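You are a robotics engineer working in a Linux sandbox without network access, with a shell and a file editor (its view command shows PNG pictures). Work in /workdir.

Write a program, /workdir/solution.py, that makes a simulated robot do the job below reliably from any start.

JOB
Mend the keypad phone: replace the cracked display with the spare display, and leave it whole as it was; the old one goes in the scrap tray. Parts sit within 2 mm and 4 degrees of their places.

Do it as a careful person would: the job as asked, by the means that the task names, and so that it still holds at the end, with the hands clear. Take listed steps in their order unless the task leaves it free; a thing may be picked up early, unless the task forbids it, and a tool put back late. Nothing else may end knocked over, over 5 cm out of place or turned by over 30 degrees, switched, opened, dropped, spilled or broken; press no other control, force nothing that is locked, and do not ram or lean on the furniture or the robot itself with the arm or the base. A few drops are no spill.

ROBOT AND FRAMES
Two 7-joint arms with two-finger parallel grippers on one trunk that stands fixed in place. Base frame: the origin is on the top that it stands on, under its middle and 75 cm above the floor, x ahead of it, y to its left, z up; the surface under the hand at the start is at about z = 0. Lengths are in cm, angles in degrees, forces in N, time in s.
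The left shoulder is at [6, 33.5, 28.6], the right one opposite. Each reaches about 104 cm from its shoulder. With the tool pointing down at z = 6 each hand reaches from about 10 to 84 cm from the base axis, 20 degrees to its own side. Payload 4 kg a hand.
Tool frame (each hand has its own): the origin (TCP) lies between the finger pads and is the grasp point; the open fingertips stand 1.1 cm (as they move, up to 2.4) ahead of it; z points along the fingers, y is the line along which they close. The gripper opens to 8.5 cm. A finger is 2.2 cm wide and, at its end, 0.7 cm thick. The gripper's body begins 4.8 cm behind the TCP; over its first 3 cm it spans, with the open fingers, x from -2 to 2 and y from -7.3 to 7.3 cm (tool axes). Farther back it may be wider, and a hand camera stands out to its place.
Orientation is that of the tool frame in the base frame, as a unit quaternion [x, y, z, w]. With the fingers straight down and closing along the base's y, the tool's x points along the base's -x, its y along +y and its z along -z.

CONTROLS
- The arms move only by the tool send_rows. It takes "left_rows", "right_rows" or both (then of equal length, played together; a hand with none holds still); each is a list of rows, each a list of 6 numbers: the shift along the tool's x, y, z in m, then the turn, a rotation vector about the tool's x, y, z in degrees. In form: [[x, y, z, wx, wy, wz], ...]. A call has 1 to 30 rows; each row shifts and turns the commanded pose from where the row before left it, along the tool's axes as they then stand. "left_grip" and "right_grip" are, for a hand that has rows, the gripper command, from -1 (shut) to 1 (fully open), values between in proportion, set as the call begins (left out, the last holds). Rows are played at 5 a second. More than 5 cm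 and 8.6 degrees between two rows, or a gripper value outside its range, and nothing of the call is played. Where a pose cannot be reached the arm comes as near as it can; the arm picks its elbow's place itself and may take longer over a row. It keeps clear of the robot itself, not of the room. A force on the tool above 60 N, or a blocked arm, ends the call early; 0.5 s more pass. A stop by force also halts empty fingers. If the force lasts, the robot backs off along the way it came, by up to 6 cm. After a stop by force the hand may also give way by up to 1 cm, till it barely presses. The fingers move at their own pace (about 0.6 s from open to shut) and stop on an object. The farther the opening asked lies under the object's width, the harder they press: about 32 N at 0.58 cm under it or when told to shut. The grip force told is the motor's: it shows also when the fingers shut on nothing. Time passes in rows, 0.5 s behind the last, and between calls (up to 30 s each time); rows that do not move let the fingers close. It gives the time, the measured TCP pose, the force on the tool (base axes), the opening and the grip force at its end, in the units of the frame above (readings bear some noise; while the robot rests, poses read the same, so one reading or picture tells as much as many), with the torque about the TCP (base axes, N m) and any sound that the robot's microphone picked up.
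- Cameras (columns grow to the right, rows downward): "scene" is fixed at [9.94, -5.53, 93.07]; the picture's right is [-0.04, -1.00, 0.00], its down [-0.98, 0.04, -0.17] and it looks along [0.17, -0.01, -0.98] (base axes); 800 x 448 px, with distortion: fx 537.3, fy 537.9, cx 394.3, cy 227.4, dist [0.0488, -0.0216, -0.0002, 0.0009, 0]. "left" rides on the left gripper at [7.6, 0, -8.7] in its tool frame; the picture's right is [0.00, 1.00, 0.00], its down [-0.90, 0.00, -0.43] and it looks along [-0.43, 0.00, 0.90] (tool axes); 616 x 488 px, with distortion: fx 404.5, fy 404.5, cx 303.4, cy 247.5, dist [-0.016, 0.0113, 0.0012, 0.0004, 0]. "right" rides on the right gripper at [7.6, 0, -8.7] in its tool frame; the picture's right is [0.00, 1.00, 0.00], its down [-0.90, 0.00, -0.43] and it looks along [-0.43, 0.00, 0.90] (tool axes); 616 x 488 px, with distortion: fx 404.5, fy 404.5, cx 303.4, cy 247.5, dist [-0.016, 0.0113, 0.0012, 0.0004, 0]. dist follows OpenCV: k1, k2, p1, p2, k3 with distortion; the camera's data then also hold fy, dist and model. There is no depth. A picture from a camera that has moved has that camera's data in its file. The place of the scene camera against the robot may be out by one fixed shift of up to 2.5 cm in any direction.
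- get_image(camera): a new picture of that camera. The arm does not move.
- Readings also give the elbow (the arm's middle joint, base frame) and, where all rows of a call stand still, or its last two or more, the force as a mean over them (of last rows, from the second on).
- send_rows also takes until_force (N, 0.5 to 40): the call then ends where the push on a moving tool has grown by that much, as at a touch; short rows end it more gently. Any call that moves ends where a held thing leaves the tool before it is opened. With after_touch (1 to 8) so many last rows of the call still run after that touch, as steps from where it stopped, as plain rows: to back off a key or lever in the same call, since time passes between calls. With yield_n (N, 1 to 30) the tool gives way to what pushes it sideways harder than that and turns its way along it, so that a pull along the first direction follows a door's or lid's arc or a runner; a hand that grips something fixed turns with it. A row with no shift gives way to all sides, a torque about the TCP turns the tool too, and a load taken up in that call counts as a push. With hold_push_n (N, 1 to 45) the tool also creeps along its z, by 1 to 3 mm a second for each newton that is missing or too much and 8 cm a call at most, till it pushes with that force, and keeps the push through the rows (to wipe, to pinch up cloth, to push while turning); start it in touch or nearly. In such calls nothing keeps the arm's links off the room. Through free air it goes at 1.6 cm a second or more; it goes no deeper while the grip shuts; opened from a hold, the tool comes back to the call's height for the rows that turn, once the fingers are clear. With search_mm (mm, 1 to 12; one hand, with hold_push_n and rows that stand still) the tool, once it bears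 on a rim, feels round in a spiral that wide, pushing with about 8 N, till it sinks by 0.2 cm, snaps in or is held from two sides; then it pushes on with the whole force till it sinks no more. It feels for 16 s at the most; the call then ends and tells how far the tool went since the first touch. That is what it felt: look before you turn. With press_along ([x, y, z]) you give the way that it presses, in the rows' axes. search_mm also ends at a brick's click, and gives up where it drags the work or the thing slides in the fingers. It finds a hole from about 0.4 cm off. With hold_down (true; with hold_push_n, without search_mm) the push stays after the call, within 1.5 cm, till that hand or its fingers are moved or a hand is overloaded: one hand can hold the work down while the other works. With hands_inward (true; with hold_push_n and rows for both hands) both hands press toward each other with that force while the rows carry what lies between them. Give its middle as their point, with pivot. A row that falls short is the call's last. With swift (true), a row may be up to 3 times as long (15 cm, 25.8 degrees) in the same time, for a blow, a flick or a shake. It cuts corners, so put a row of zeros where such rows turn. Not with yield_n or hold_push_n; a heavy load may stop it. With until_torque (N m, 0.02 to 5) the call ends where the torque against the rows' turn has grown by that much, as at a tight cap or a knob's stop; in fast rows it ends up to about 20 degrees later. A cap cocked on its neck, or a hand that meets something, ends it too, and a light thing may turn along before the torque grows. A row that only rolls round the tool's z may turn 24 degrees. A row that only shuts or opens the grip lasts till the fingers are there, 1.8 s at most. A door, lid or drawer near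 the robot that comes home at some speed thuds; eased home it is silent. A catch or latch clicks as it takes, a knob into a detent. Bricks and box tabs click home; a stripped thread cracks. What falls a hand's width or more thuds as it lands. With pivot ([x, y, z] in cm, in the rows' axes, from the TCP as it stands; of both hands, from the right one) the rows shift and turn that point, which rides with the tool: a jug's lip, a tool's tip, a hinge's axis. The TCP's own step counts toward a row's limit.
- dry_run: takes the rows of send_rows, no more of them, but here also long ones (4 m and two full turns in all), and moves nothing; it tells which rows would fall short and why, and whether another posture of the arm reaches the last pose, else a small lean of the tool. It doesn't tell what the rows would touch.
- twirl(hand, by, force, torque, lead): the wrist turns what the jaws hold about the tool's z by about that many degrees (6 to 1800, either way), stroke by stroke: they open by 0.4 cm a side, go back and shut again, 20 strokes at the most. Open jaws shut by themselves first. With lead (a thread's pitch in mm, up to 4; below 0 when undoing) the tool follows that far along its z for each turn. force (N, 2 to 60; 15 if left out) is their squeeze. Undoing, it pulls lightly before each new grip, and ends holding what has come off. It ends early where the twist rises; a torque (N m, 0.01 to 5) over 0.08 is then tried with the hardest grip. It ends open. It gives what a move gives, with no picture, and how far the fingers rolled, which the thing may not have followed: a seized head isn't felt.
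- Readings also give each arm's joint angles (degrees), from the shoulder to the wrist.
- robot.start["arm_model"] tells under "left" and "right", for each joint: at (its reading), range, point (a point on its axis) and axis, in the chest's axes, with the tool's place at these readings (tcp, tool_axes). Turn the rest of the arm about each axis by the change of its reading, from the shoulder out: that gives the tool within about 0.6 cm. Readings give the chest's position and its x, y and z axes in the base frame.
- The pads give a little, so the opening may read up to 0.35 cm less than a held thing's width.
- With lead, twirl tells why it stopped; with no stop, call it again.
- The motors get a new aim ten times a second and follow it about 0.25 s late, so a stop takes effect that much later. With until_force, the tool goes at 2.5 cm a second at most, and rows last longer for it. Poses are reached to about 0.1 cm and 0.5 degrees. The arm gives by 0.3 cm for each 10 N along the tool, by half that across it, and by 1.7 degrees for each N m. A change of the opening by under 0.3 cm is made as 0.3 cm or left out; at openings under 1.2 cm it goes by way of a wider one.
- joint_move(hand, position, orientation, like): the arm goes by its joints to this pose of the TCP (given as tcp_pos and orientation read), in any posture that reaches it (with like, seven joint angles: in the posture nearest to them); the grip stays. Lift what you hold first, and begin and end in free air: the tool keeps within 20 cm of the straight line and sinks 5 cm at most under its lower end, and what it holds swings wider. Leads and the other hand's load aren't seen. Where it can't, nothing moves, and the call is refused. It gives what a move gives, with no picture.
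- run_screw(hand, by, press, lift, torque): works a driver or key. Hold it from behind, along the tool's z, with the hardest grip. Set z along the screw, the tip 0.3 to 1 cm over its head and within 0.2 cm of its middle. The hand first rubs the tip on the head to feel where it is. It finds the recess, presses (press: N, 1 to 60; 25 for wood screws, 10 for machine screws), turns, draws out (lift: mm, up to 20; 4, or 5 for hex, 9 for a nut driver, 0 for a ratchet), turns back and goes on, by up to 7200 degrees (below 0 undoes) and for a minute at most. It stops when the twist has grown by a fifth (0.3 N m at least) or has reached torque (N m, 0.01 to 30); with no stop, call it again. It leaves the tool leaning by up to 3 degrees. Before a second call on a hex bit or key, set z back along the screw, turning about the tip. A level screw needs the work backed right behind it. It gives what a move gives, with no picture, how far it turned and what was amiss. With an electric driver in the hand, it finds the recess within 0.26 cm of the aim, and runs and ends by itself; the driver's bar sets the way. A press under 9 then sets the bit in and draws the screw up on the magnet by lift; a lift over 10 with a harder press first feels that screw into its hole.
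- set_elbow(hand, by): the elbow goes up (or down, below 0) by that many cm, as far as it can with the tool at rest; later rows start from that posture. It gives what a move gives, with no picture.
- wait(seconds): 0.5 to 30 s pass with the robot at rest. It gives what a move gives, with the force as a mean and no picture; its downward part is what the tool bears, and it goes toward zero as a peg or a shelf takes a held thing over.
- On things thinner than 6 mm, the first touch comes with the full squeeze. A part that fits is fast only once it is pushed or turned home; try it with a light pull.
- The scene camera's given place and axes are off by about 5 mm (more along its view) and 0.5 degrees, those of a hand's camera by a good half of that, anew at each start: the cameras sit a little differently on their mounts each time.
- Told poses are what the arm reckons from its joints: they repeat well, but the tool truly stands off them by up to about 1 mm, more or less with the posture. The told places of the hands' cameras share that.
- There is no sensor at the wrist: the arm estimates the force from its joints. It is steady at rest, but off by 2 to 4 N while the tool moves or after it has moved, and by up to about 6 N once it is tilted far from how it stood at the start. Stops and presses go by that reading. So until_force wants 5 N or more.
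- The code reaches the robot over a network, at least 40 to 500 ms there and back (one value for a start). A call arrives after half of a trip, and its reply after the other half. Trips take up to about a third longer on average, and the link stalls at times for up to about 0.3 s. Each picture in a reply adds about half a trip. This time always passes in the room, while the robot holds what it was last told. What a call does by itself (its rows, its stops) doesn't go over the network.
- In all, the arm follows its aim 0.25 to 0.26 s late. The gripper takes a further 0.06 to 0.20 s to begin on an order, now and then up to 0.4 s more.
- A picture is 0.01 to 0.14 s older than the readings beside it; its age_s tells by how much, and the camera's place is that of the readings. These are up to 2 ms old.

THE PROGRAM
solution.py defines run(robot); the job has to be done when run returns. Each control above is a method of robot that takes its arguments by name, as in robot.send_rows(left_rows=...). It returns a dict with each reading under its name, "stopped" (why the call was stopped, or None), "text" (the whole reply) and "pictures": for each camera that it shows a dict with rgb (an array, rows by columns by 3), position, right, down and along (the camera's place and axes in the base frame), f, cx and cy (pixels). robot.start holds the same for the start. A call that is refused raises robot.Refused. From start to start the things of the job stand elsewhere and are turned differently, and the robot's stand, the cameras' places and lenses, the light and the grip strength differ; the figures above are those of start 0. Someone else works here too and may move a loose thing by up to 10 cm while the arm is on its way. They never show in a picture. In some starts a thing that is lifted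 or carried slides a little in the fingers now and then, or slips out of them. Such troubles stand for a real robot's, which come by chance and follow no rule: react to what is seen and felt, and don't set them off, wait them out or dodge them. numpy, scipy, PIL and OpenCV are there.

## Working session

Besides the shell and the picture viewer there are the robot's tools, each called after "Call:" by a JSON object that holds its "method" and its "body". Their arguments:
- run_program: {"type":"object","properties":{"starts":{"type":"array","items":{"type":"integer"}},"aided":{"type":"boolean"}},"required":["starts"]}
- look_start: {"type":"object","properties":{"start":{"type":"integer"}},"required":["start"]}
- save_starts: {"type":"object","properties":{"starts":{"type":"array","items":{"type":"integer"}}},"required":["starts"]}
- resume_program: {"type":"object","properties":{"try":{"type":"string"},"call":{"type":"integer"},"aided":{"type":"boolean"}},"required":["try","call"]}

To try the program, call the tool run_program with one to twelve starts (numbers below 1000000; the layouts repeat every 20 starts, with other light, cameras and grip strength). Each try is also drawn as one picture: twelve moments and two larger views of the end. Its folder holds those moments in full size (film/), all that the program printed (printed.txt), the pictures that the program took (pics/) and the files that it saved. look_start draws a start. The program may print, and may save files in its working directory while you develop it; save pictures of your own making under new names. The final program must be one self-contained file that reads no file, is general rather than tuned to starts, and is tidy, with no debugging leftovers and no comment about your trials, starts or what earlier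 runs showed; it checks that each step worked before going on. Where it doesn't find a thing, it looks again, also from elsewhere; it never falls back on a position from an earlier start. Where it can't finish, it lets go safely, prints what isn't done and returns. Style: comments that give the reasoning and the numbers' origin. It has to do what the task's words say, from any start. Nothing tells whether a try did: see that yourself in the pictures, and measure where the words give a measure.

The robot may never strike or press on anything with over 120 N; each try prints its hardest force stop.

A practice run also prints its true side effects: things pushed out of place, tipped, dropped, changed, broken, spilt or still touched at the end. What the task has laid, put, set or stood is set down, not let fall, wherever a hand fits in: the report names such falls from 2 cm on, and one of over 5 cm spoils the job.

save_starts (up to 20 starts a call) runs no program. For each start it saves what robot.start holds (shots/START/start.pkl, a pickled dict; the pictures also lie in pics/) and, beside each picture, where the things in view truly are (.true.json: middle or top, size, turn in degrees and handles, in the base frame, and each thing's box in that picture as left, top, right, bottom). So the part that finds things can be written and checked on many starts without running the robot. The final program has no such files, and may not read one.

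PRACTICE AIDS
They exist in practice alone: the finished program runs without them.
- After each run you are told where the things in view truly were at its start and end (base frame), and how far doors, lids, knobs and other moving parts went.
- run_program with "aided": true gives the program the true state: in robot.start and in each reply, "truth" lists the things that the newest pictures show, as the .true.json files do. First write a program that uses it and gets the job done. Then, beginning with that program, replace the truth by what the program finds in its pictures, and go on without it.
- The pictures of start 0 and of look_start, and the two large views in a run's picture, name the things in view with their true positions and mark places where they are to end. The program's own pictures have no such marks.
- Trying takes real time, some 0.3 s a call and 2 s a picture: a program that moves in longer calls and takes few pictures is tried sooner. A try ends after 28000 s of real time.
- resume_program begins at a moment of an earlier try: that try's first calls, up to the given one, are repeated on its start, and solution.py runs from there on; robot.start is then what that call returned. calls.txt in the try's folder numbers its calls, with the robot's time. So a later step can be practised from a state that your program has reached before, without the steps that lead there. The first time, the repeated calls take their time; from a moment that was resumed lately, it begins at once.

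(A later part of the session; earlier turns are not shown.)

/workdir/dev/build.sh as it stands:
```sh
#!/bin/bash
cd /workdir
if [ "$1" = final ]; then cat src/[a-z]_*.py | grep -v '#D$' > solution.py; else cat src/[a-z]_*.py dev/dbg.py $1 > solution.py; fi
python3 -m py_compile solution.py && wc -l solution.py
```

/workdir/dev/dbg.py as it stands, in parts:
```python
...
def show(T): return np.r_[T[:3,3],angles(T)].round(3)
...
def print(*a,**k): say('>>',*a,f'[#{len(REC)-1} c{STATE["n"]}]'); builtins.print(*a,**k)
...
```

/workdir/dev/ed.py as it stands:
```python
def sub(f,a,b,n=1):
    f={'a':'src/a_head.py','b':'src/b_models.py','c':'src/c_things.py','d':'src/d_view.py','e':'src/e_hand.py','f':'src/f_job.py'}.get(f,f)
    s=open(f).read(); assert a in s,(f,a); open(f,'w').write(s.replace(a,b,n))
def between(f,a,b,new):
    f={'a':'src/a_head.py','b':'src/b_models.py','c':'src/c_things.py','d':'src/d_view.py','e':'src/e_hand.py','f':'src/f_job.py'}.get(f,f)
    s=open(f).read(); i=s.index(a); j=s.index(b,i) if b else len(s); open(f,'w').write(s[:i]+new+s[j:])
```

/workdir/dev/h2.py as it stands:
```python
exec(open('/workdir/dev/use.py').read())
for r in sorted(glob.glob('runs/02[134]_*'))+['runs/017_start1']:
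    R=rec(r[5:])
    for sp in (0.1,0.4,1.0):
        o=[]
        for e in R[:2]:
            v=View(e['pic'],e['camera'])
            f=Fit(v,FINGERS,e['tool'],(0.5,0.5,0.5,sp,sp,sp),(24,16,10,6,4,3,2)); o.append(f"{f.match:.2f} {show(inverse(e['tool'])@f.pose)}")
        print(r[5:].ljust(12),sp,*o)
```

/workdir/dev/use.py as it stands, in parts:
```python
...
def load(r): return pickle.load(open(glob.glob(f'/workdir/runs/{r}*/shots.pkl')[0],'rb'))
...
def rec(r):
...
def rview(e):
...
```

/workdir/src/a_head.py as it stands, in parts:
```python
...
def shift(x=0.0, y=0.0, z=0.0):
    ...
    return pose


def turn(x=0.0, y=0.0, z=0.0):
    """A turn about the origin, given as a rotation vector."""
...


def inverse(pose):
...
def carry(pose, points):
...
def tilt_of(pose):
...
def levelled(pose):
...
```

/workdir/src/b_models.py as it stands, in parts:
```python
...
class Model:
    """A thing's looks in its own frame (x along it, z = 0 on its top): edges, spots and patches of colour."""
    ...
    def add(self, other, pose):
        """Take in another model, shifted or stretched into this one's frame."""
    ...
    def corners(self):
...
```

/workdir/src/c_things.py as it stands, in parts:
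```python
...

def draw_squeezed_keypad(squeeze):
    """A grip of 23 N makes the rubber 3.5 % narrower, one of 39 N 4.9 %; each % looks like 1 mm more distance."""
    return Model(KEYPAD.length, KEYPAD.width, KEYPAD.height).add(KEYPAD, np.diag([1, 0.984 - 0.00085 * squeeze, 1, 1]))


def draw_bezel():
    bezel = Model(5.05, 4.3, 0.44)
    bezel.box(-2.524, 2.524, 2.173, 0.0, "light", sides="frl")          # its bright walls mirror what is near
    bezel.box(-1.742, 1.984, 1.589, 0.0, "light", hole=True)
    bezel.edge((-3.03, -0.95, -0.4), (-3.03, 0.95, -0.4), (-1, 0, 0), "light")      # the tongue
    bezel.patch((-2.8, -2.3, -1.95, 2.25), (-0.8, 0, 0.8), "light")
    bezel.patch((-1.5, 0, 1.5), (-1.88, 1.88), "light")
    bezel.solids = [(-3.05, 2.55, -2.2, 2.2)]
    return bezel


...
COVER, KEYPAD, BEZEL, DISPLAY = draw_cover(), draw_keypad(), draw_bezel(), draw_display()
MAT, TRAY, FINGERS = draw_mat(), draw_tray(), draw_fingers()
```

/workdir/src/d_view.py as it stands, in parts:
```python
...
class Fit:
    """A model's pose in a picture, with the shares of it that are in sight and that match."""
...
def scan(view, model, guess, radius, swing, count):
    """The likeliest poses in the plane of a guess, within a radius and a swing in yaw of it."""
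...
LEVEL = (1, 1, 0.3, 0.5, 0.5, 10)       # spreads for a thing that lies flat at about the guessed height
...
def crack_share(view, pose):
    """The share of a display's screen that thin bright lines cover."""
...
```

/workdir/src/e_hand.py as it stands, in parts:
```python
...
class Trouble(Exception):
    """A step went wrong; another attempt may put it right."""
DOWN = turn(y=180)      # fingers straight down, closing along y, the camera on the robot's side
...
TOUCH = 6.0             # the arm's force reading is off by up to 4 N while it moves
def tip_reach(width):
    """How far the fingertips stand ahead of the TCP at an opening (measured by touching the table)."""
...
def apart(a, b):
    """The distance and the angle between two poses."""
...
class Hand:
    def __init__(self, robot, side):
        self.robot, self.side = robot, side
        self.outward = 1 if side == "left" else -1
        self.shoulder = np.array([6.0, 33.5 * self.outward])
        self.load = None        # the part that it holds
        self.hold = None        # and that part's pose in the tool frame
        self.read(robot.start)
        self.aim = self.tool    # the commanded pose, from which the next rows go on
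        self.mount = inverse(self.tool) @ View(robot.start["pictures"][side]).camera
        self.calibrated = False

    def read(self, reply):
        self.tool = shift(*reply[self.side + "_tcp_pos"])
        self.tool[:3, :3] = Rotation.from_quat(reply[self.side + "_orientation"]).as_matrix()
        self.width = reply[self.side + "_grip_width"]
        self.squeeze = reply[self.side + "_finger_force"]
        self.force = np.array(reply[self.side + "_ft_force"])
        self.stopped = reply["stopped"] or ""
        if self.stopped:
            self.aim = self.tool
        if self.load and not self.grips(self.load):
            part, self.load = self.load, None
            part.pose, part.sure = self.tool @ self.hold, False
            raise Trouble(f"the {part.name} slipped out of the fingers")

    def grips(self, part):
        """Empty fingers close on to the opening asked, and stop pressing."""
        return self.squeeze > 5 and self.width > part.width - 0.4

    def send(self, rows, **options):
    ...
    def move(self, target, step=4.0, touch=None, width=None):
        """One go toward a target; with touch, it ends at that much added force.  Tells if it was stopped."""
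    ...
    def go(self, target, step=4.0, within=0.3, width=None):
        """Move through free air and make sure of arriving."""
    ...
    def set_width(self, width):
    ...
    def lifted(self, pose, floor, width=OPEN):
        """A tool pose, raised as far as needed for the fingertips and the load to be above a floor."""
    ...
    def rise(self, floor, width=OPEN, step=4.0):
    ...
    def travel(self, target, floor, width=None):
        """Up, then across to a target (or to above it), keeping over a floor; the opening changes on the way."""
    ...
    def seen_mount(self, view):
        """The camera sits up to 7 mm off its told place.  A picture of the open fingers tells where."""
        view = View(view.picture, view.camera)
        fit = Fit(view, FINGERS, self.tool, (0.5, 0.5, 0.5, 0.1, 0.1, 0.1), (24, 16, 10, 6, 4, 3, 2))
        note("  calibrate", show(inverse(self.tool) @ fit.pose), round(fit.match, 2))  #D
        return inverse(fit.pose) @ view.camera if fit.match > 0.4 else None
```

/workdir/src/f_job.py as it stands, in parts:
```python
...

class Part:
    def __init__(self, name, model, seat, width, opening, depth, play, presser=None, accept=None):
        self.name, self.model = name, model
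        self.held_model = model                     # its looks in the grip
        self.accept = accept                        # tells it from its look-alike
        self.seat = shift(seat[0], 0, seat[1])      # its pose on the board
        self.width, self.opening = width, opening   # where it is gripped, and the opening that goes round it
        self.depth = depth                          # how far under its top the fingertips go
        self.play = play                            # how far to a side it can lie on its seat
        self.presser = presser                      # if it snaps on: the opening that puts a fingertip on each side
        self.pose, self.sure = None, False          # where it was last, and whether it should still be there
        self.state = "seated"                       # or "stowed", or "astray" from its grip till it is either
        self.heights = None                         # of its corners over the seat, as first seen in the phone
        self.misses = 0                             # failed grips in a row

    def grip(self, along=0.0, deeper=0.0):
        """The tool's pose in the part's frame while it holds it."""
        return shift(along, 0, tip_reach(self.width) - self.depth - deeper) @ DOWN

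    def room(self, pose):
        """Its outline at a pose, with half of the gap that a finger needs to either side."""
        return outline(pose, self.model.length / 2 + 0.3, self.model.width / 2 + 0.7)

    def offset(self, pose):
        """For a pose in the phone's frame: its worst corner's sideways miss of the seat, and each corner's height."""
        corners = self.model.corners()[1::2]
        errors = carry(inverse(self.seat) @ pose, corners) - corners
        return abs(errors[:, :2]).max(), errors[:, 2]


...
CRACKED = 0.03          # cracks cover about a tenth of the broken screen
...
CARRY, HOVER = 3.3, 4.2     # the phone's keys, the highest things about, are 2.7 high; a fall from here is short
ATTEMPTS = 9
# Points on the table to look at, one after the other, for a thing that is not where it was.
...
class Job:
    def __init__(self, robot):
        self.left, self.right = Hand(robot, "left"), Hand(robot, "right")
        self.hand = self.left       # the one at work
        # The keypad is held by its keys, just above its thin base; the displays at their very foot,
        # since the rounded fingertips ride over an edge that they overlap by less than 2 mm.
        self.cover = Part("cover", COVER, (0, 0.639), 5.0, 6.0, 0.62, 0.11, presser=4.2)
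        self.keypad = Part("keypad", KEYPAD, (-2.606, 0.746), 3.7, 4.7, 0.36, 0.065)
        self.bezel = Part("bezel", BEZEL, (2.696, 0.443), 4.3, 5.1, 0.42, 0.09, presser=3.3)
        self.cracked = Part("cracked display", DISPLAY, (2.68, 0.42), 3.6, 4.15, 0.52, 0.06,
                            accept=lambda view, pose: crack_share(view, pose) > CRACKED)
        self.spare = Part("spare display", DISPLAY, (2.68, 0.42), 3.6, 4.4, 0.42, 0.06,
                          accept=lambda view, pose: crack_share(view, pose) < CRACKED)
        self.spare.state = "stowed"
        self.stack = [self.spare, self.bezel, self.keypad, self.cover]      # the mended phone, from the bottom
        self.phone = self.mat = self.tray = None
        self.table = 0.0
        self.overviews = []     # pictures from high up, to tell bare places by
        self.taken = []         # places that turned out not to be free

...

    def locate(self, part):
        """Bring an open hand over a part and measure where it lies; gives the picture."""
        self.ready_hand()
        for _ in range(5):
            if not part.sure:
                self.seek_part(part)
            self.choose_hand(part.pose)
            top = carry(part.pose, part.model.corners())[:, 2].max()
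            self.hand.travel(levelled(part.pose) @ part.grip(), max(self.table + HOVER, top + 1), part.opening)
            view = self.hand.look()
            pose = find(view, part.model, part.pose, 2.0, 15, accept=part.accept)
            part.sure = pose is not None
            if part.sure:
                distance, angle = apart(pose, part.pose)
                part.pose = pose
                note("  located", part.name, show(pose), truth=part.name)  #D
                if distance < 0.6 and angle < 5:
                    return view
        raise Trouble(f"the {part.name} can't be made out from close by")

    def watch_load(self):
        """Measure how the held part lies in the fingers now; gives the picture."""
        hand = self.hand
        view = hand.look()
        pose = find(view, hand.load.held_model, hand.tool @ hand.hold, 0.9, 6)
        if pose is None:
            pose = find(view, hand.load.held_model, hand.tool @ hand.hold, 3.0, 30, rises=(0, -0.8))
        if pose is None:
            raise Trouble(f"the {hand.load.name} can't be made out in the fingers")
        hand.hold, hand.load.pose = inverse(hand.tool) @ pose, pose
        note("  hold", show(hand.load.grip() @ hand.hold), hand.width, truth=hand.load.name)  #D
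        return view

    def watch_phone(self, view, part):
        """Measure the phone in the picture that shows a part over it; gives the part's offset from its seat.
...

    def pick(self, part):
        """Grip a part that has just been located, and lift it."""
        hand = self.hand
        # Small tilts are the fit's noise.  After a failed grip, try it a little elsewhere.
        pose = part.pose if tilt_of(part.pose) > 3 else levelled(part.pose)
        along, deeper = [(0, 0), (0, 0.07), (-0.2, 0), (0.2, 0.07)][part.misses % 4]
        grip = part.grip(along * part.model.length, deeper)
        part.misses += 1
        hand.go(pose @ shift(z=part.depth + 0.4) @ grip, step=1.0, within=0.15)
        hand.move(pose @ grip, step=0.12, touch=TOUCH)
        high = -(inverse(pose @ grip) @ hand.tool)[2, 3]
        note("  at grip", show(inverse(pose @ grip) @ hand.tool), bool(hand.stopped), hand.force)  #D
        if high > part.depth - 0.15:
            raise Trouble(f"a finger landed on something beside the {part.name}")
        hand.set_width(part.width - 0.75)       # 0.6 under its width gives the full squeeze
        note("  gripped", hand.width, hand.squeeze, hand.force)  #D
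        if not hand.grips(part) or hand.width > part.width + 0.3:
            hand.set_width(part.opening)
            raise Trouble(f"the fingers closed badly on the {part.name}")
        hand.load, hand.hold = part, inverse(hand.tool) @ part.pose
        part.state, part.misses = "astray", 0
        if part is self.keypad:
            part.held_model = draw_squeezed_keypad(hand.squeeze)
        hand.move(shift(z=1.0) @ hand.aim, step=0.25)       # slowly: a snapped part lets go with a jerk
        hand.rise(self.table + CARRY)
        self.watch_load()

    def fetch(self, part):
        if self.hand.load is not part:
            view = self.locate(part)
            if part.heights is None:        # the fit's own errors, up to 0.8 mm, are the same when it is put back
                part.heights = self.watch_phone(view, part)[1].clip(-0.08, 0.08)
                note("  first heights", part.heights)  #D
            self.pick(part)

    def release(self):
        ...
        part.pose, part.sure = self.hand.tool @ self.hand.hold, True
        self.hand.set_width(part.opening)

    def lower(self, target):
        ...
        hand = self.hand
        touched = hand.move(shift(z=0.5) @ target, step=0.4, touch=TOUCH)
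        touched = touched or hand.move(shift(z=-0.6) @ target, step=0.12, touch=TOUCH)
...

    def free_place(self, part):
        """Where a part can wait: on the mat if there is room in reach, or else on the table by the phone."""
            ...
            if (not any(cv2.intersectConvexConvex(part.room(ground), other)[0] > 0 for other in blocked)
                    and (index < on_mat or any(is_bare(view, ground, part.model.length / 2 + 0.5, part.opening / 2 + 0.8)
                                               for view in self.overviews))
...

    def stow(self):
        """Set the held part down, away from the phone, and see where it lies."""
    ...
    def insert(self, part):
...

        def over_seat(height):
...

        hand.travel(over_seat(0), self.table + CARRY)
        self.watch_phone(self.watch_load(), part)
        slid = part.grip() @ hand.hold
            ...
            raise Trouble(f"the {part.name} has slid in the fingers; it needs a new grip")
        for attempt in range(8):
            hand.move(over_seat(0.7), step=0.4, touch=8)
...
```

```bash
cd /workdir && cat > /tmp/e.py <<'EOF'
exec(open('dev/ed.py').read())
sub('e','(0.5, 0.5, 0.5, 0.1, 0.1, 0.1), (24, 16, 10, 6, 4, 3, 2))','(0.5, 0.5, 0.5, 0.6, 0.3, 0.6), (36, 24, 16, 10, 6, 4, 3, 2))')
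sub('e','sits up to 7 mm off','sits up to 9 mm off')
sub('e','''        self.hold = None        # and that part's pose in the tool frame
''','''        self.grip = None        # the way it took that part
        self.hold = None        # and the part's pose in the tool frame
''')
sub('e','if self.load and not self.grips(self.load):','if self.load and not self.grips():')
sub('e','''    def grips(self, part):
        """Empty fingers close on to the opening asked, and stop pressing."""
        return self.squeeze > 5 and self.width > part.width - 0.4
''','''    def grips(self):
        """Empty fingers close on to the opening asked, and stop pressing."""
        return self.squeeze > 5 and self.width > self.grip.width - 0.4
''')
between('c','def draw_squeezed_keypad','def draw_bezel','''def draw_squeezed_keypad(squeeze, lengthwise):
    """A grip of 23 N makes the rubber 3.5 % narrower, one of 39 N 4.9 %; each % looks like 1 mm more distance."""
    stretch = np.ones(4)
    stretch[0 if lengthwise else 1] = 0.984 - 0.00085 * squeeze
    return Model(KEYPAD.length, KEYPAD.width, KEYPAD.height).add(KEYPAD, np.diag(stretch))


''')
between('f','class Part:','    def room(','''class Grip:
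    """A way to take a part: its width there, the opening that goes round it, and how far under
    its top the fingertips go.  With a yaw of 90 degrees the fingers close along the part."""

    def __init__(self, width, opening, depth, along=0.0, yaw=0.0):
        self.width, self.opening, self.depth, self.yaw = width, opening, depth, yaw
        self.pose = shift(along, 0, tip_reach(width) - depth) @ turn(z=yaw) @ DOWN      # of the tool, on the part


class Part:
    def __init__(self, name, model, seat, grip, ends, play, presser=None, accept=None):
        self.name, self.model = name, model
        self.held_model = model                     # its looks in the grip
        self.accept = accept                        # tells it from its look-alike
        self.seat = shift(seat[0], 0, seat[1])      # its pose on the board
        self.grip = grip                            # by its sides, as its seat wants it
        self.ends = ends                            # the x of two faces to grip where a side is blocked
        self.play = play                            # how far to a side it can lie on its seat
        self.presser = presser                      # if it snaps on: the opening that puts a fingertip on each side
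        self.pose, self.sure = None, False          # where it was last, and whether it should still be there
        self.state = "seated"                       # or "stowed", or "astray" from its grip till it is either
        self.heights = None                         # of its corners over the seat, as first seen in the phone
        self.misses = 0                             # failed grips in a row

    def end_grip(self, yaw):
        near, far = self.ends
        return Grip(far - near, far - near + 0.8, self.grip.depth, (near + far) / 2, yaw)

''')
sub('f','ATTEMPTS = 9','ATTEMPTS = 12')
between('f','        self.cover = Part(','        self.spare.state','''        self.cover = Part("cover", COVER, (0, 0.639), Grip(5.0, 6.0, 0.62), (-5.8, -4.95), 0.11, presser=4.2)
        self.keypad = Part("keypad", KEYPAD, (-2.63, 0.746), Grip(3.7, 4.7, 0.36), (-2.27, 2.27), 0.065)
        self.bezel = Part("bezel", BEZEL, (2.696, 0.443), Grip(4.3, 5.1, 0.42), (-2.52, 2.52), 0.09, presser=3.3)
        self.cracked = Part("cracked display", DISPLAY, (2.68, 0.42), Grip(3.6, 4.15, 0.52), (-2.2, 2.2), 0.06,
                            accept=lambda view, pose: crack_share(view, pose) > CRACKED)
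        self.spare = Part("spare display", DISPLAY, (2.68, 0.42), Grip(3.6, 4.4, 0.42), (-2.2, 2.2), 0.06,
                          accept=lambda view, pose: crack_share(view, pose) < CRACKED)
''')
sub('f','self.hand.travel(levelled(part.pose) @ part.grip(), max(self.table + HOVER, top + 1), part.opening)',
        'self.hand.travel(levelled(part.pose) @ part.grip.pose, self.hover(part), part.grip.opening)')
sub('f','''            top = carry(part.pose, part.model.corners())[:, 2].max()
''','')
sub('f','''    def locate(self, part):''','''    def hover(self, part):
        return max(self.table + HOVER, carry(part.pose, part.model.corners())[:, 2].max() + 1)

    def flat_if_possible(self, view, part, pose):
        """Beside another thing's edge, a part that lies flat on the table or the mat can seem to be higher and to lean."""
        sightline = pose[:3, 3] - view.camera[:3, 3]
        for ground in (0, MAT.height) if tilt_of(pose) > 3 else ():
            sunk = shift(*sightline * (self.table + ground + part.model.height - pose[2, 3]) / sightline[2]) @ pose
            fit = Fit(view, part.model, scan(view, part.model, levelled(sunk), 0.9, 6, 1)[0], LEVEL, (3, 2, 2))
            note("    flat?", show(fit.pose), round(fit.match, 2))  #D
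            if fit.match > 0.8 and tilt_of(fit.pose) < 2:
                return fit.pose
        return pose

    def locate(self, part):''')
sub('f','''            if part.sure:
                distance, angle = apart(pose, part.pose)
''','''            if part.sure:
                pose = self.flat_if_possible(view, part, pose)
                distance, angle = apart(pose, part.pose)
''')
sub('f','show(hand.load.grip() @ hand.hold)','show(hand.grip.pose @ hand.hold)')
between('f','    def pick(self, part):','    def fetch(','''    def plan_grip(self, part):
        """The grip to try next, and how far to aside and deeper than usual to try it.

        A part that has fallen may lean on something or lie against it, so its sides and its ends are tried in turn."""
        grip, tries = part.grip, part.misses
        if part.state != "seated":
            leans = abs(part.pose[2, 1]) > 0.1 and part is not self.cover       # by 6 degrees, on one side
            if (tries + leans) % 2:
                grip = part.end_grip(90 * self.hand.outward)
            tries //= 2
        aside, deeper = [(0, 0), (0, 0.07), (-0.2, 0), (0.2, 0.07)][tries % 4]
        if part.state == "astray" and part.model.height < 0.5:      # a thin part: down to what it lies on
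            deeper = 0.8 if tries else 0.12
        return grip, aside * (part.model.width if grip.yaw else part.model.length), deeper

    def pick(self, part):
        """Grip a part that has just been located, and lift it."""
        hand = self.hand
        grip, aside, deeper = self.plan_grip(part)
        part.misses += 1
        # Small tilts are the fit's noise.
        target = (part.pose if tilt_of(part.pose) > 3 else levelled(part.pose)) @ grip.pose @ shift(aside)
        if grip.yaw:
            hand.travel(target, self.hover(part), grip.opening)
        hand.go(target @ shift(z=-grip.depth - 0.4), step=1.0, within=0.15)
        hand.move(target @ shift(z=deeper), step=0.12, touch=TOUCH)
        note("  at grip", grip.yaw, aside, deeper, show(inverse(target) @ hand.tool), bool(hand.stopped), hand.force)  #D
        if grip.depth + (inverse(target) @ hand.tool)[2, 3] < 0.25:
            raise Trouble(f"a finger landed on something beside the {part.name}")
        hand.grip = grip
        hand.set_width(grip.width - 0.75)       # 0.6 under its width gives the full squeeze
        note("  gripped", hand.width, hand.squeeze, hand.force)  #D
        if not hand.grips() or hand.width > grip.width + 0.3:
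            hand.set_width(grip.opening)
            raise Trouble(f"the fingers closed badly on the {part.name}")
        hand.load, hand.hold = part, inverse(hand.tool) @ part.pose
        part.state, part.misses = "astray", 0
        beside = (inverse(self.phone) @ part.pose)[1, 3]
        if grip.yaw and part.pose[2, 3] < self.table + 0.6 and abs(beside) < 6.5:
            # Out from under the fixture's plate, which stands on feet and is 8.4 wide.
            hand.move(shift(*self.phone[:2, 1] * np.sign(beside) * 0.7, 0.1) @ hand.aim, step=0.2, touch=2 * TOUCH)
        hand.move(shift(z=1.0) @ hand.aim, step=0.25)       # slowly: a snapped part lets go with a jerk
        hand.rise(self.table + CARRY)
        if part is self.keypad:
            part.held_model = draw_squeezed_keypad(hand.squeeze, grip.yaw)
        self.watch_load()

''')
sub('f','self.hand.set_width(part.opening)','self.hand.set_width(self.hand.grip.opening)')
between('f','''        touched = hand.move(shift(z=0.5) @ target, step=0.4''','    def free_place','''        ground = carry(target @ hand.hold, hand.load.model.corners())[:, 2].min()
        first = hand.lifted(target, ground)     # fingertips that stand out under the load may land first
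        touched = hand.move(shift(z=0.5) @ first, step=0.4, touch=TOUCH)
        touched = touched or hand.move(shift(z=-0.6) @ target, step=0.12, touch=TOUCH)
        note("  lowered", touched, show(inverse(target) @ hand.tool), hand.force)  #D
        return touched and target[2, 3] - 0.3 < hand.tool[2, 3] < first[2, 3] + 0.3

''')
sub('f','part.opening / 2 + 0.8','part.grip.opening / 2 + 0.8')
between('f','''        hand.travel(over_seat(0), self.table + CARRY)
''','''        for attempt in range(8):''','''        def check_hold():
            slid = part.grip.pose @ hand.hold
            if apart(slid, np.eye(4))[1] > 7 or abs(slid[0, 3]) > 0.25 * part.model.length or abs(slid[2, 3]) > 0.25:
                self.stow()
                raise Trouble(f"the {part.name} needs a new grip")

        check_hold()
        hand.travel(over_seat(0), self.table + CARRY)
        self.watch_phone(self.watch_load(), part)
        check_hold()
''')
EOF
python3 /tmp/e.py && dev/build.sh && cat dev/dbg.py && cat > dev/i1.py <<'EOF'
exec(open('/workdir/dev/use.py').read())
R=rec('024_start10')
class J: table=0.0
p=Part('c',DISPLAY,(0,0),Grip(3.6,4,.5),(0,1),.1)
def note(*a,**k):
    if a and 'flat' in a[0]: print('   ',*a)
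for k,e in enumerate(R):
    for n,f in e['finds']:
        if n=='DISPLAY' and f and f[0][1]>.62 and tilt_of(f[0][0])>3:
            print(k,show(f[0][0]),round(f[0][1],2))
            print('  ->',show(Job.flat_if_possible(J,rview(e),p,f[0][0])))
EOF
python3 dev/i1.py | head -120; python3 dev/h2.py 2>&1 | tail -30
```

```text
1201 solution.py

# ---- development wrapper
import pickle, traceback
np.set_printoptions(precision=3,suppress=True,linewidth=220)
def show(T): return np.r_[T[:3,3],angles(T)].round(3)
REC=[]; STATE={'truth':None,'n':0,'t':0,'known':{}}
NAMES={'cover':'phone cover','bezel':'display bezel'}
import builtins
LOG=[]
def say(*a): LOG.append(' '.join(map(str,a)))
def print(*a,**k): say('>>',*a,f'[#{len(REC)-1} c{STATE["n"]}]'); builtins.print(*a,**k)
def note(*a,view=None,hand=None,model=None,fits=None,truth=None):
    if hand is not None:
        REC.append(dict(pic=view.picture,camera=view.camera.copy(),tool=hand.tool.copy(),w=hand.width,free=view.free>0,truth=STATE['truth'],finds=[],call=STATE['n'])); return
    if fits is not None:
        if REC: REC[-1]['finds'].append((next((k for k in('COVER','KEYPAD','BEZEL','DISPLAY','MAT','TRAY') if globals()[k].length==model.length),'PHONE'),[(f.pose,f.match,f.sight) for f in fits[:3]]))
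        a=(f'    #{len(REC)-1} c{STATE["n"]}',REC[-1]['finds'][-1][0],*a[1:])
    if truth and STATE['truth']:
        a+=tuple(f"TRUE {x['centre']} {x['yaw']+90:.0f} t{x['tilt']}" for x in STATE['truth'] if x['name']==NAMES.get(truth,truth))
    if a and a[0]=='STEP': a+=(f"[call {STATE['n']} t {STATE['t']}]",)
    say(*a)
class Spy:
    def __init__(s,r): s.r=r; s.start=r.start; s.Refused=r.Refused
    def __getattr__(s,k):
        f=getattr(s.r,k)
        def call(**kw):
            o=f(**kw); STATE['n']+=1; STATE['t']=o.get('t',STATE['t'])
            for l in o.get('text','').splitlines():
                if l.startswith('heard'): say('    <',l,'>')
            t=o.get('truth')
            if t is not None and k=='get_image':
                STATE['truth']=t=t['things'] if isinstance(t,dict) else t
                for x in t:
                    if x['name'] in('parts mat','scrap tray','leaflet') and x['centre'][1]<35:
                        p=STATE['known'].get(x['name'])
                        if p and np.hypot(p[0]-x['centre'][0],p[1]-x['centre'][1])>.3: print('  !! MOVED',x['name'],p,x['centre'],x['yaw'])
                        STATE['known'][x['name']]=x['centre']
            return o
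        return call
_run=run
def run(robot):
    try: _run(Spy(robot))
    except Exception: traceback.print_exc(file=__import__('sys').stdout)
    for r in REC: r['free']=np.packbits(r['free'])
    pickle.dump(REC,open('rec.pkl','wb'))
    open('log.txt','w').write('\n'.join(LOG)+'\n')
    print('END calls',STATE['n'],'pictures',len(REC),'t',STATE['t'])
29 [ 31.777 -10.816   0.777  16.805  -0.562  -0.037] 0.96
        flat? [ 31.789 -10.749   0.698   0.03   -0.047  -2.308] 0.54
        flat? [ 31.762 -10.801   0.898   0.034  -0.053  -1.891] 0.68
  -> [ 31.777 -10.816   0.777  16.805  -0.562  -0.037]
30 [ 31.75  -10.822   0.843  17.259  -0.211   0.15 ] 0.95
        flat? [ 31.981 -10.764   0.227   0.009  -0.009   0.125] 0.32
        flat? [ 32.013 -10.764   0.243   0.007   0.013   0.15 ] 0.41
  -> [ 31.75  -10.822   0.843  17.259  -0.211   0.15 ]
33 [ 31.793 -10.921   0.766  17.221  -0.255   0.12 ] 0.96
        flat? [ 31.961 -10.878  -0.004   0.002  -0.023  -0.132] 0.54
        flat? [ 31.846 -10.833   0.544   0.01    0.031  -3.741] 0.44
  -> [ 31.793 -10.921   0.766  17.221  -0.255   0.12 ]
34 [ 31.779 -10.924   0.811  16.98   -0.202   0.178] 0.96
        flat? [ 32.003 -10.865   0.222   0.01    0.011   0.105] 0.36
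        flat? [ 32.03  -10.865   0.241   0.004   0.017   0.117] 0.42
  -> [ 31.779 -10.924   0.811  16.98   -0.202   0.178]
37 [ 31.793 -10.916   0.705  16.469  -0.851   0.041] 0.95
        flat? [ 31.928 -10.876   0.023   0.002  -0.02   -0.192] 0.57
        flat? [ 31.827 -10.889   0.508   0.017   0.032  -2.955] 0.56
  -> [ 31.793 -10.916   0.705  16.469  -0.851   0.041]
38 [ 31.773 -10.929   0.827  16.815  -0.155   0.131] 0.96
        flat? [ 31.998 -10.873   0.242   0.012  -0.004   0.074] 0.39
        flat? [ 32.017 -10.873   0.261   0.006   0.005   0.108] 0.41
  -> [ 31.773 -10.929   0.827  16.815  -0.155   0.131]
41 [ 31.786 -10.989   0.752  16.764  -0.201  -0.055] 0.95
        flat? [ 31.95  -10.946   0.021   0.006  -0.011  -0.294] 0.55
        flat? [ 31.831 -10.956   0.547   0.02    0.036  -3.582] 0.52
  -> [ 31.786 -10.989   0.752  16.764  -0.201  -0.055]
42 [ 31.775 -10.981   0.784  16.414  -0.22   -0.051] 0.96
        flat? [ 31.972 -10.924   0.244   0.007   0.006  -0.089] 0.4
        flat? [ 32.001 -10.924   0.266   0.003  -0.004  -0.088] 0.41
  -> [ 31.775 -10.981   0.784  16.414  -0.22   -0.051]
45 [ 31.796 -11.017   0.795  16.634   0.048   0.112] 0.95
        flat? [ 31.954 -10.976   0.061   0.008  -0.009   0.093] 0.52
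        flat? [ 31.862 -10.974   0.47    0.019   0.031  -2.656] 0.54
  -> [ 31.796 -11.017   0.795  16.634   0.048   0.112]
46 [ 31.822 -10.978   0.84   16.664  -0.185   0.174] 0.95
        flat? [ 32.029 -10.92    0.275   0.008  -0.003   0.083] 0.38
        flat? [ 32.063 -10.92    0.287   0.008   0.024   0.077] 0.39
  -> [ 31.822 -10.978   0.84   16.664  -0.185   0.174]
49 [ 31.472 -10.848   1.57    0.508  10.274   0.206] 0.91
        flat? [ 31.76  -10.869   0.511   0.02    0.004   2.431] 0.32
        flat? [ 31.704 -10.845   0.714   0.004   0.025   3.142] 0.41
  -> [ 31.472 -10.848   1.57    0.508  10.274   0.206]
50 [ 31.213 -10.859   1.416   0.127   7.111   0.046] 0.93
        flat? [ 31.755 -10.725   0.335   0.002   0.03    0.006] 0.46
        flat? [ 31.658 -10.804   0.55    0.005   0.07    2.181] 0.38
  -> [ 31.213 -10.859   1.416   0.127   7.111   0.046]
53 [ 31.374 -10.842   1.549   0.077   9.603   0.082] 0.95
        flat? [ 31.77  -10.717   0.248  -0.013   0.042  -0.034] 0.54
        flat? [ 31.662 -10.85    0.629   0.001   0.034   3.195] 0.32
  -> [ 31.374 -10.842   1.549   0.077   9.603   0.082]
54 [ 31.234 -10.871   1.426   0.121   6.915  -0.096] 0.93
        flat? [ 31.779 -10.991   0.358   0.02    0.033  -0.133] 0.93
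  -> [ 31.779 -10.991   0.358   0.02    0.033  -0.133]
57 [ 31.421 -10.871   1.574   0.541   9.534   0.238] 0.95
        flat? [ 31.749 -10.83    0.5     0.02   -0.014   2.536] 0.37
        flat? [ 31.707 -10.858   0.666  -0.001   0.034   3.353] 0.42
  -> [ 31.421 -10.871   1.574   0.541   9.534   0.238]
58 [ 31.251 -10.902   1.459   0.073   7.127  -0.017] 0.92
        flat? [ 31.803 -11.02    0.372   0.009   0.06   -0.043] 0.93
  -> [ 31.803 -11.02    0.372   0.009   0.06   -0.043]
023_start19  0.1 0.60 [-0.052 -0.244 -0.176  0.008 -0.    -0.013] 0.68 [-0.055 -0.239 -0.176  0.006  0.002 -0.017]
023_start19  0.4 0.62 [-0.053 -0.247 -0.176 -0.023 -0.01  -0.098] 0.67 [-0.055 -0.244 -0.176 -0.053  0.012 -0.143]
023_start19  1.0 0.64 [-0.054 -0.252 -0.177 -0.113 -0.045 -0.232] 0.68 [-0.055 -0.25  -0.177 -0.177 -0.003 -0.308]
023_start2   0.1 0.60 [ 0.153  0.001 -0.012  0.053 -0.001 -0.033] 0.77 [ 0.155  0.003 -0.012  0.052 -0.001 -0.034]
023_start2   0.4 0.70 [ 0.154 -0.004 -0.004  0.194 -0.025 -0.11 ] 0.86 [ 0.156 -0.001 -0.007  0.18  -0.018 -0.086]
023_start2   1.0 0.71 [ 0.153 -0.005 -0.004  0.217 -0.088 -0.11 ] 0.86 [ 0.155  0.    -0.007  0.225 -0.052 -0.056]
023_start8   0.1 0.74 [-0.264 -0.13  -0.254  0.017 -0.003 -0.011] 0.75 [-0.262 -0.127 -0.254  0.019 -0.002 -0.013]
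023_start8   0.4 0.74 [-0.265 -0.13  -0.254  0.062 -0.049 -0.018] 0.75 [-0.263 -0.128 -0.254  0.055 -0.03  -0.023]
023_start8   1.0 0.74 [-0.267 -0.129 -0.254  0.073 -0.173 -0.013] 0.75 [-0.264 -0.127 -0.254  0.075 -0.102 -0.01 ]
024_start10  0.1 0.72 [ 0.264 -0.056 -0.306 -0.002 -0.007  0.002] 0.82 [ 0.266 -0.055 -0.311 -0.007 -0.007  0.003]
024_start10  0.4 0.74 [ 0.263 -0.056 -0.308  0.001 -0.091  0.001] 0.83 [ 0.264 -0.056 -0.311 -0.03  -0.098 -0.009]
024_start10  1.0 0.74 [ 0.259 -0.057 -0.307 -0.    -0.266 -0.006] 0.82 [ 0.261 -0.057 -0.312 -0.063 -0.28  -0.043]
024_start11  0.1 0.76 [ 0.481  0.42  -0.543 -0.035  0.     0.021] 0.72 [ 0.484  0.424 -0.543 -0.045  0.001  0.027]
024_start11  0.4 0.76 [ 0.481  0.42  -0.538 -0.16  -0.018  0.005] 0.72 [ 0.485  0.424 -0.541 -0.181  0.012  0.002]
024_start11  1.0 0.76 [ 0.479  0.416 -0.536 -0.272 -0.081 -0.111] 0.72 [ 0.483  0.418 -0.539 -0.312 -0.025 -0.135]
024_start15  0.1 0.75 [-0.214 -0.229  0.464 -0.011 -0.002  0.009] 0.80 [-0.215 -0.226  0.461 -0.012 -0.002  0.011]
024_start15  0.4 0.75 [-0.214 -0.229  0.464 -0.02  -0.033  0.025] 0.80 [-0.215 -0.226  0.461 -0.02  -0.027  0.029]
024_start15  1.0 0.75 [-0.215 -0.229  0.463 -0.025 -0.105  0.023] 0.80 [-0.215 -0.226  0.461 -0.019 -0.071  0.034]
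024_start24  0.1 0.33 [ 0.42   0.374 -0.553  0.019 -0.001 -0.001] 0.37 [ 0.424  0.378 -0.553  0.021 -0.002 -0.001]
024_start24  0.4 0.76 [ 0.421  0.356 -0.619  0.311  0.031 -0.238] 0.81 [ 0.424  0.359 -0.622  0.304  0.029 -0.244]
024_start24  1.0 0.76 [ 0.422  0.356 -0.62   0.343  0.092 -0.239] 0.81 [ 0.425  0.358 -0.623  0.326  0.085 -0.257]
024_start27  0.1 0.62 [ 0.538  0.042 -0.144  0.037 -0.    -0.038] 0.70 [ 0.541  0.044 -0.144  0.03   0.002 -0.032]
024_start27  0.4 0.74 [ 0.538  0.035 -0.147  0.026 -0.017 -0.186] 0.82 [ 0.541  0.038 -0.146  0.015  0.001 -0.149]
024_start27  1.0 0.81 [ 0.536  0.028 -0.148 -0.079 -0.081 -0.344] 0.87 [ 0.539  0.031 -0.147 -0.094 -0.075 -0.322]
024_start8   0.1 0.73 [-0.266 -0.129 -0.251  0.017 -0.002 -0.011] 0.76 [-0.261 -0.126 -0.255  0.016 -0.002 -0.01 ]
024_start8   0.4 0.74 [-0.267 -0.129 -0.252  0.057 -0.038 -0.022] 0.76 [-0.262 -0.126 -0.255  0.054 -0.029 -0.012]
024_start8   1.0 0.74 [-0.268 -0.129 -0.251  0.076 -0.124 -0.006] 0.76 [-0.263 -0.125 -0.255  0.079 -0.094  0.011]
017_start1   0.1 0.78 [ 0.328 -0.329 -0.54   0.006 -0.003  0.002] 0.78 [ 0.327 -0.328 -0.54   0.006 -0.003  0.002]
017_start1   0.4 0.78 [ 0.327 -0.327 -0.54   0.043 -0.039  0.048] 0.78 [ 0.327 -0.327 -0.54   0.043 -0.039  0.043]
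017_start1   1.0 0.78 [ 0.325 -0.324 -0.539  0.094 -0.125  0.115] 0.78 [ 0.325 -0.324 -0.539  0.092 -0.123  0.111]
```

```bash
cd /workdir && cat > /tmp/e.py <<'EOF'
exec(open('dev/ed.py').read())
between('f','    def flat_if_possible','    def locate(','''    def flat_if_possible(self, view, part, pose):
        """Beside another thing's edge, a part that lies flat on the table or the mat can seem to lean, higher up."""
        sightline = pose[:3, 3] - view.camera[:3, 3]
        for ground in (0, MAT.height) if tilt_of(pose) > 3 else ():
            sunk = levelled(shift(*sightline * (self.table + ground + part.model.height - pose[2, 3]) / sightline[2]) @ pose)
            fit = max((Fit(view, part.model, sunk @ shift(x, y), (1, 1, 0.05, 0.5, 0.5, 3), (3, 2, 2))
                       for x in (-0.15, 0, 0.15) for y in (-0.15, 0, 0.15)), key=lambda fit: fit.match)
            note("    flat?", show(fit.pose), round(fit.match, 2))  #D
            if fit.match > 0.85:
                return fit.pose
        return pose

''')
EOF
python3 /tmp/e.py && dev/build.sh && time python3 dev/i1.py | head -120
```

```text
1202 solution.py
29 [ 31.777 -10.816   0.777  16.805  -0.562  -0.037] 0.96
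        flat? [ 31.826 -10.617   0.389   0.006  -0.035  -0.463] 0.55
        flat? [ 31.784 -10.728   0.695   0.04   -0.033  -1.345] 0.61
  -> [ 31.777 -10.816   0.777  16.805  -0.562  -0.037]
30 [ 31.75  -10.822   0.843  17.259  -0.211   0.15 ] 0.95
        flat? [ 31.975 -10.762   0.364  -0.      0.003  -0.131] 0.4
        flat? [ 31.816 -10.9     0.692   0.044  -0.011  -3.651] 0.45
  -> [ 31.75  -10.822   0.843  17.259  -0.211   0.15 ]
33 [ 31.793 -10.921   0.766  17.221  -0.255   0.12 ] 0.96
        flat? [ 31.871 -10.845   0.385   0.024   0.027  -1.559] 0.61
        flat? [ 31.812 -10.95    0.693   0.011  -0.016   0.025] 0.55
  -> [ 31.793 -10.921   0.766  17.221  -0.255   0.12 ]
34 [ 31.779 -10.924   0.811  16.98   -0.202   0.178] 0.96
        flat? [ 31.918 -10.866   0.362   0.007   0.03   -0.21 ] 0.4
        flat? [ 31.825 -11.012   0.692   0.056  -0.012  -4.508] 0.39
  -> [ 31.779 -10.924   0.811  16.98   -0.202   0.178]
37 [ 31.793 -10.916   0.705  16.469  -0.851   0.041] 0.95
        flat? [ 31.849 -10.901   0.388   0.018  -0.012  -2.394] 0.67
        flat? [ 31.789 -10.942   0.693   0.02   -0.016  -0.524] 0.66
  -> [ 31.793 -10.916   0.705  16.469  -0.851   0.041]
38 [ 31.773 -10.929   0.827  16.815  -0.155   0.131] 0.96
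        flat? [ 31.91  -10.873   0.361   0.003   0.015  -0.052] 0.39
        flat? [ 31.826 -11.007   0.692   0.049  -0.01   -3.918] 0.41
  -> [ 31.773 -10.929   0.827  16.815  -0.155   0.131]
41 [ 31.786 -10.989   0.752  16.764  -0.201  -0.055] 0.95
        flat? [ 31.854 -10.987   0.387   0.025  -0.     -2.393] 0.63
        flat? [ 31.802 -11.016   0.692   0.02   -0.01   -0.701] 0.64
  -> [ 31.786 -10.989   0.752  16.764  -0.201  -0.055]
42 [ 31.775 -10.981   0.784  16.414  -0.22   -0.051] 0.96
        flat? [ 31.897 -10.923   0.359  -0.004   0.036  -0.238] 0.43
        flat? [ 31.829 -10.877   0.69    0.012   0.007  -0.263] 0.39
  -> [ 31.775 -10.981   0.784  16.414  -0.22   -0.051]
45 [ 31.796 -11.017   0.795  16.634   0.048   0.112] 0.95
        flat? [ 31.875 -10.982   0.385   0.022   0.006  -1.525] 0.65
        flat? [ 31.82  -11.037   0.694   0.017  -0.023  -0.326] 0.61
  -> [ 31.796 -11.017   0.795  16.634   0.048   0.112]
46 [ 31.822 -10.978   0.84   16.664  -0.185   0.174] 0.95
        flat? [ 31.976 -10.922   0.362   0.004   0.017   0.034] 0.39
        flat? [ 31.899 -10.972   0.692   0.007  -0.015   0.054] 0.38
  -> [ 31.822 -10.978   0.84   16.664  -0.185   0.174]
49 [ 31.472 -10.848   1.57    0.508  10.274   0.206] 0.91
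        flat? [ 31.796 -10.97    0.37   -0.006   0.138  -0.129] 0.91
  -> [ 31.796 -10.97    0.37   -0.006   0.138  -0.129]
50 [ 31.213 -10.859   1.416   0.127   7.111   0.046] 0.93
        flat? [ 31.737 -10.983   0.374  -0.001   0.167  -0.071] 0.94
  -> [ 31.737 -10.983   0.374  -0.001   0.167  -0.071]
53 [ 31.374 -10.842   1.549   0.077   9.603   0.082] 0.95
        flat? [ 31.734 -10.968   0.373  -0.      0.149  -0.105] 0.9
  -> [ 31.734 -10.968   0.373  -0.      0.149  -0.105]
54 [ 31.234 -10.871   1.426   0.121   6.915  -0.096] 0.93
        flat? [ 31.768 -10.99    0.38    0.016   0.101  -0.151] 0.93
  -> [ 31.768 -10.99    0.38    0.016   0.101  -0.151]
57 [ 31.421 -10.871   1.574   0.541   9.534   0.238] 0.95
        flat? [ 31.789 -10.992   0.374   0.006   0.141   0.061] 0.88
  -> [ 31.789 -10.992   0.374   0.006   0.141   0.061]
58 [ 31.251 -10.902   1.459   0.073   7.127  -0.017] 0.92
        flat? [ 31.797 -11.019   0.385   0.009   0.095  -0.049] 0.93
  -> [ 31.797 -11.019   0.385   0.009   0.095  -0.049]
real	0m4.347s
user	0m4.352s
sys	0m0.195s
```

```bash
cd /workdir && grep -E "^mat|located (cover|keypad|bezel)|first heights|STEP|>>" runs/024_start10/log.txt | cut -c1-260 | head -30; grep "on phone" runs/024_start10/log.txt | tail -1; sed -n '90,97p;153,159p' runs/024_start10/calls.txt
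```

```text
STEP find the phone, the mat and the tray [call 0 t 0]
  located cover [28.895 -4.978  2.583 -0.166 -0.391 -0.097] TRUE [28.8, -5.0, 2.2] 0 t0
mat [ 26.7    15.838   0.146   0.      0.    -31.112] tray [ 34.199 -21.196   2.013   0.      0.    -19.271] spare [ 19.701  14.81    1.353  -0.144  -0.705 -31.186] table -0.005908860692570794
STEP take off the cover [call 26 t 38.1]
  located cover [28.883 -4.996  2.602 -0.038 -0.262 -0.027] TRUE [28.8, -5.0, 2.2] 0 t0
  first heights [0.018 0.016 0.059 0.056]
  located cover [ 32.163  18.604   1.748  -0.269  -0.429 -31.136] TRUE [32.1, 18.6, 1.4] -31 t0
STEP take off the keypad [call 44 t 55.6]
  located keypad [26.221 -5.042  2.629 -0.22  -0.241  0.014] TRUE [26.2, -5.0, 2.3] 0 t0
  first heights [-0.052 -0.071 -0.027 -0.045]
  located keypad [ 27.172   7.773   1.727  -0.287  -0.343 -31.179] TRUE [27.2, 7.8, 1.4] -31 t0
STEP take off the bezel [call 63 t 75.9]
  located bezel [31.552 -5.004  2.34   0.116 -0.257  0.002] TRUE [31.2, -5.0, 2.2] 0 t0
  first heights [0.03  0.031 0.045 0.046]
  located bezel [ 30.175  12.728   1.362   0.064  -0.584 -31.172] TRUE [29.9, 12.9, 1.2] -31 t0
STEP put the cracked display in the scrap tray [call 81 t 93.4]
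  first heights [-0.034 -0.037 -0.018 -0.021]
>> put the cracked display in the scrap tray: the cracked display slipped out of the fingers [#26 c95]
STEP put the cracked display in the scrap tray [call 95 t 110.7]
>> put the cracked display in the scrap tray: the fingers closed badly on the cracked display [#30 c108]
STEP put the cracked display in the scrap tray [call 108 t 127.1]
>> put the cracked display in the scrap tray: a finger landed on something beside the cracked display [#34 c119]
STEP take off the bezel [call 119 t 140.0]
STEP put the cracked display in the scrap tray [call 119 t 140.0]
>> put the cracked display in the scrap tray: the fingers closed badly on the cracked display [#38 c133]
STEP put the cracked display in the scrap tray [call 133 t 157.6]
>> put the cracked display in the scrap tray: a finger landed on something beside the cracked display [#42 c144]
STEP put the cracked display in the scrap tray [call 144 t 171.8]
>> put the cracked display in the scrap tray: the fingers closed badly on the cracked display [#46 c157]
STEP take off the bezel [call 157 t 188.3]
  on phone [-0.     0.003 -0.027 -0.044 -0.21  -0.017] phone [28.868 -5.007  1.904  0.076 -0.089 -0.091]
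90 106.1 s send_rows
91 107.1 s send_rows
92 108.5 s send_rows
93 109.3 s send_rows
94 109.3 s get_image
95 110.7 s send_rows
96 111.7 s send_rows
97 113.4 s send_rows
153 181.0 s get_image
154 182.6 s send_rows
155 184.8 s send_rows
156 186.0 s send_rows
157 188.3 s send_rows
158 189.5 s send_rows
159 191.4 s send_rows
```

```bash
cd /workdir && cat > /tmp/x.py <<'EOF'

def P(x,y,z,yaw=0): return shift(x,y,z)@turn(z=yaw)
def _ready(self):
    if self.phone is not None: return
    self.phone=P(28.868,-5.007,1.93,-.09); self.mat=P(26.7,15.838,.146,-31.1); self.tray=P(34.199,-21.196,2.013,-19.27)
    self.spare.pose=P(19.7,14.81,1.35,-31.2)
    for p,T,h in((self.cover,P(32.163,18.604,1.748,-31.1),[0.018,0.016,0.059,0.056]),(self.keypad,P(27.172,7.773,1.727,-31.2),[-0.052,-0.071,-0.027,-0.045]),(self.bezel,P(30.175,12.728,1.362,-31.2),[0.03,0.031,0.045,0.046])):
        p.pose,p.sure,p.state,p.heights=T,True,'stowed',np.array(h)
    c=self.cracked; c.pose=P(31.7,-10,1); c.state='astray'; c.heights=np.array([-0.034,-0.037,-0.018,-0.021])
    for p in self.stack: p.misses=1
Job.get_ready=_ready
_run2=run
def run(robot):
    robot.start['pictures']=dict(robot.start.get('pictures') or {},**robot.get_image(camera='left')['pictures'],**robot.get_image(camera='right')['pictures'])
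    _run2(robot)
EOF
dev/build.sh /tmp/x.py
```

```text
1217 solution.py
```

Call:
{"method": "resume_program", "body": {"try": "024_start10", "call": 95, "aided": true}}

```text
start 10: the program ran to its end; ended at 444 s after 238 calls; force stops 0; side effects: none; picture: runs/025_start10/film.png
truly, at the start (base frame, cm): spare display middle [19.6, 14.8, 1.3], turned -121.0 degrees; keypad middle [26.2, -5.0, 2.3], turned -90.0 degrees; display bezel middle [31.3, -5.0, 2.2], turned -90.0 degrees; phone cover middle [28.8, -5.0, 2.2], turned -90.0 degrees; cracked display middle [31.5, -5.0, 2.2], turned -90.0 degrees; scrap top [34.1, -21.2, 0.4], turned -109.0 degrees; leaflet middle [57.2, -12.4, 13.3], turned -94.0 degrees; scrap tray middle [34.1, -21.2, 1.1], turned -109.0 degrees; parts mat middle [26.6, 15.8, 0.6], turned -121.0 degrees; keypad phone middle [28.8, -5.0, 1.5], turned -90.0 degrees; shield can middle [44.5, 47.2, 1.2], turned -90.0 degrees
truly, at the end (base frame, cm): spare display middle [31.5, -5.0, 2.2], turned -90.0 degrees; keypad middle [26.2, -5.0, 2.3], turned -90.0 degrees; display bezel middle [31.2, -5.0, 2.2], turned -90.0 degrees; phone cover middle [21.6, -14.4, 0.4], turned -88.0 degrees; cracked display middle [34.1, -21.2, 0.6], turned -121.0 degrees; scrap top [34.1, -21.1, 0.4], turned -109.0 degrees; parts mat middle [26.6, 15.8, 0.6], turned -121.0 degrees; keypad phone middle [28.8, -5.0, 1.5], turned -90.0 degrees; leaflet middle [57.2, -12.4, 13.3], turned -94.0 degrees; scrap tray middle [34.1, -21.1, 1.1], turned -109.0 degrees
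put the cracked display in the scrap tray: the cracked display can't be made out in the fingers
fit the spare display: the spare display needs a new grip
fit the bezel: the bezel needs a new grip
fit the keypad: the keypad needs a new grip
fit the cover: the place for the cover was not as expected
fit the cover: the place for the cover was not as expected
fit the cover: the place for the cover was not as expected
fit the keypad: the place for the cover was not as expected
fit the keypad: there is no free place for the cover
fit the bezel: there is no free place for the cover
fit the bezel: there is no free place for the cover
fit the spare display: there is no free place for the cover
fit the spare display: there is no free place for the cover
put the cracked display in the scrap tray: there is no free place for the cover
put the cracked display in the scrap tray: there is no free place for the cover
take off the bezel: there is no free place for the cover
take off the bezel: there is no free place for the cover
take off the bezel: there is no free place for the cover
take off the keypad: there is no free place for the cover
take off the keypad: there is no free place for the cover
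take off the keypad: there is no free place for the cover
take off the cover: there is no free place for the cover
take off the cover: there is no free place for the cover
take off the cover: there is no free place for the cover
take off the cover: there is no free place for the cover
take off the cover: there is no free place for the cover
take off the cover: there is no free place for the cover
take off the cover: there is no free place for the cover
take off the cover: there is no free place for the cover
take off the cover: there is no free place for the cover
take off the cover: there is no free place for the cover
take off the cover: there is no free place for the cover
take off the cover: there is no free place for the cover
at the end: there is no free place for the cover
Not done: take off the cover; take off the keypad; take off the bezel; put the cracked display in the scrap tray; fit the spare display; fit the bezel; fit the keypad; fit the cover
END calls 236 pictures 60 t 443.7
```

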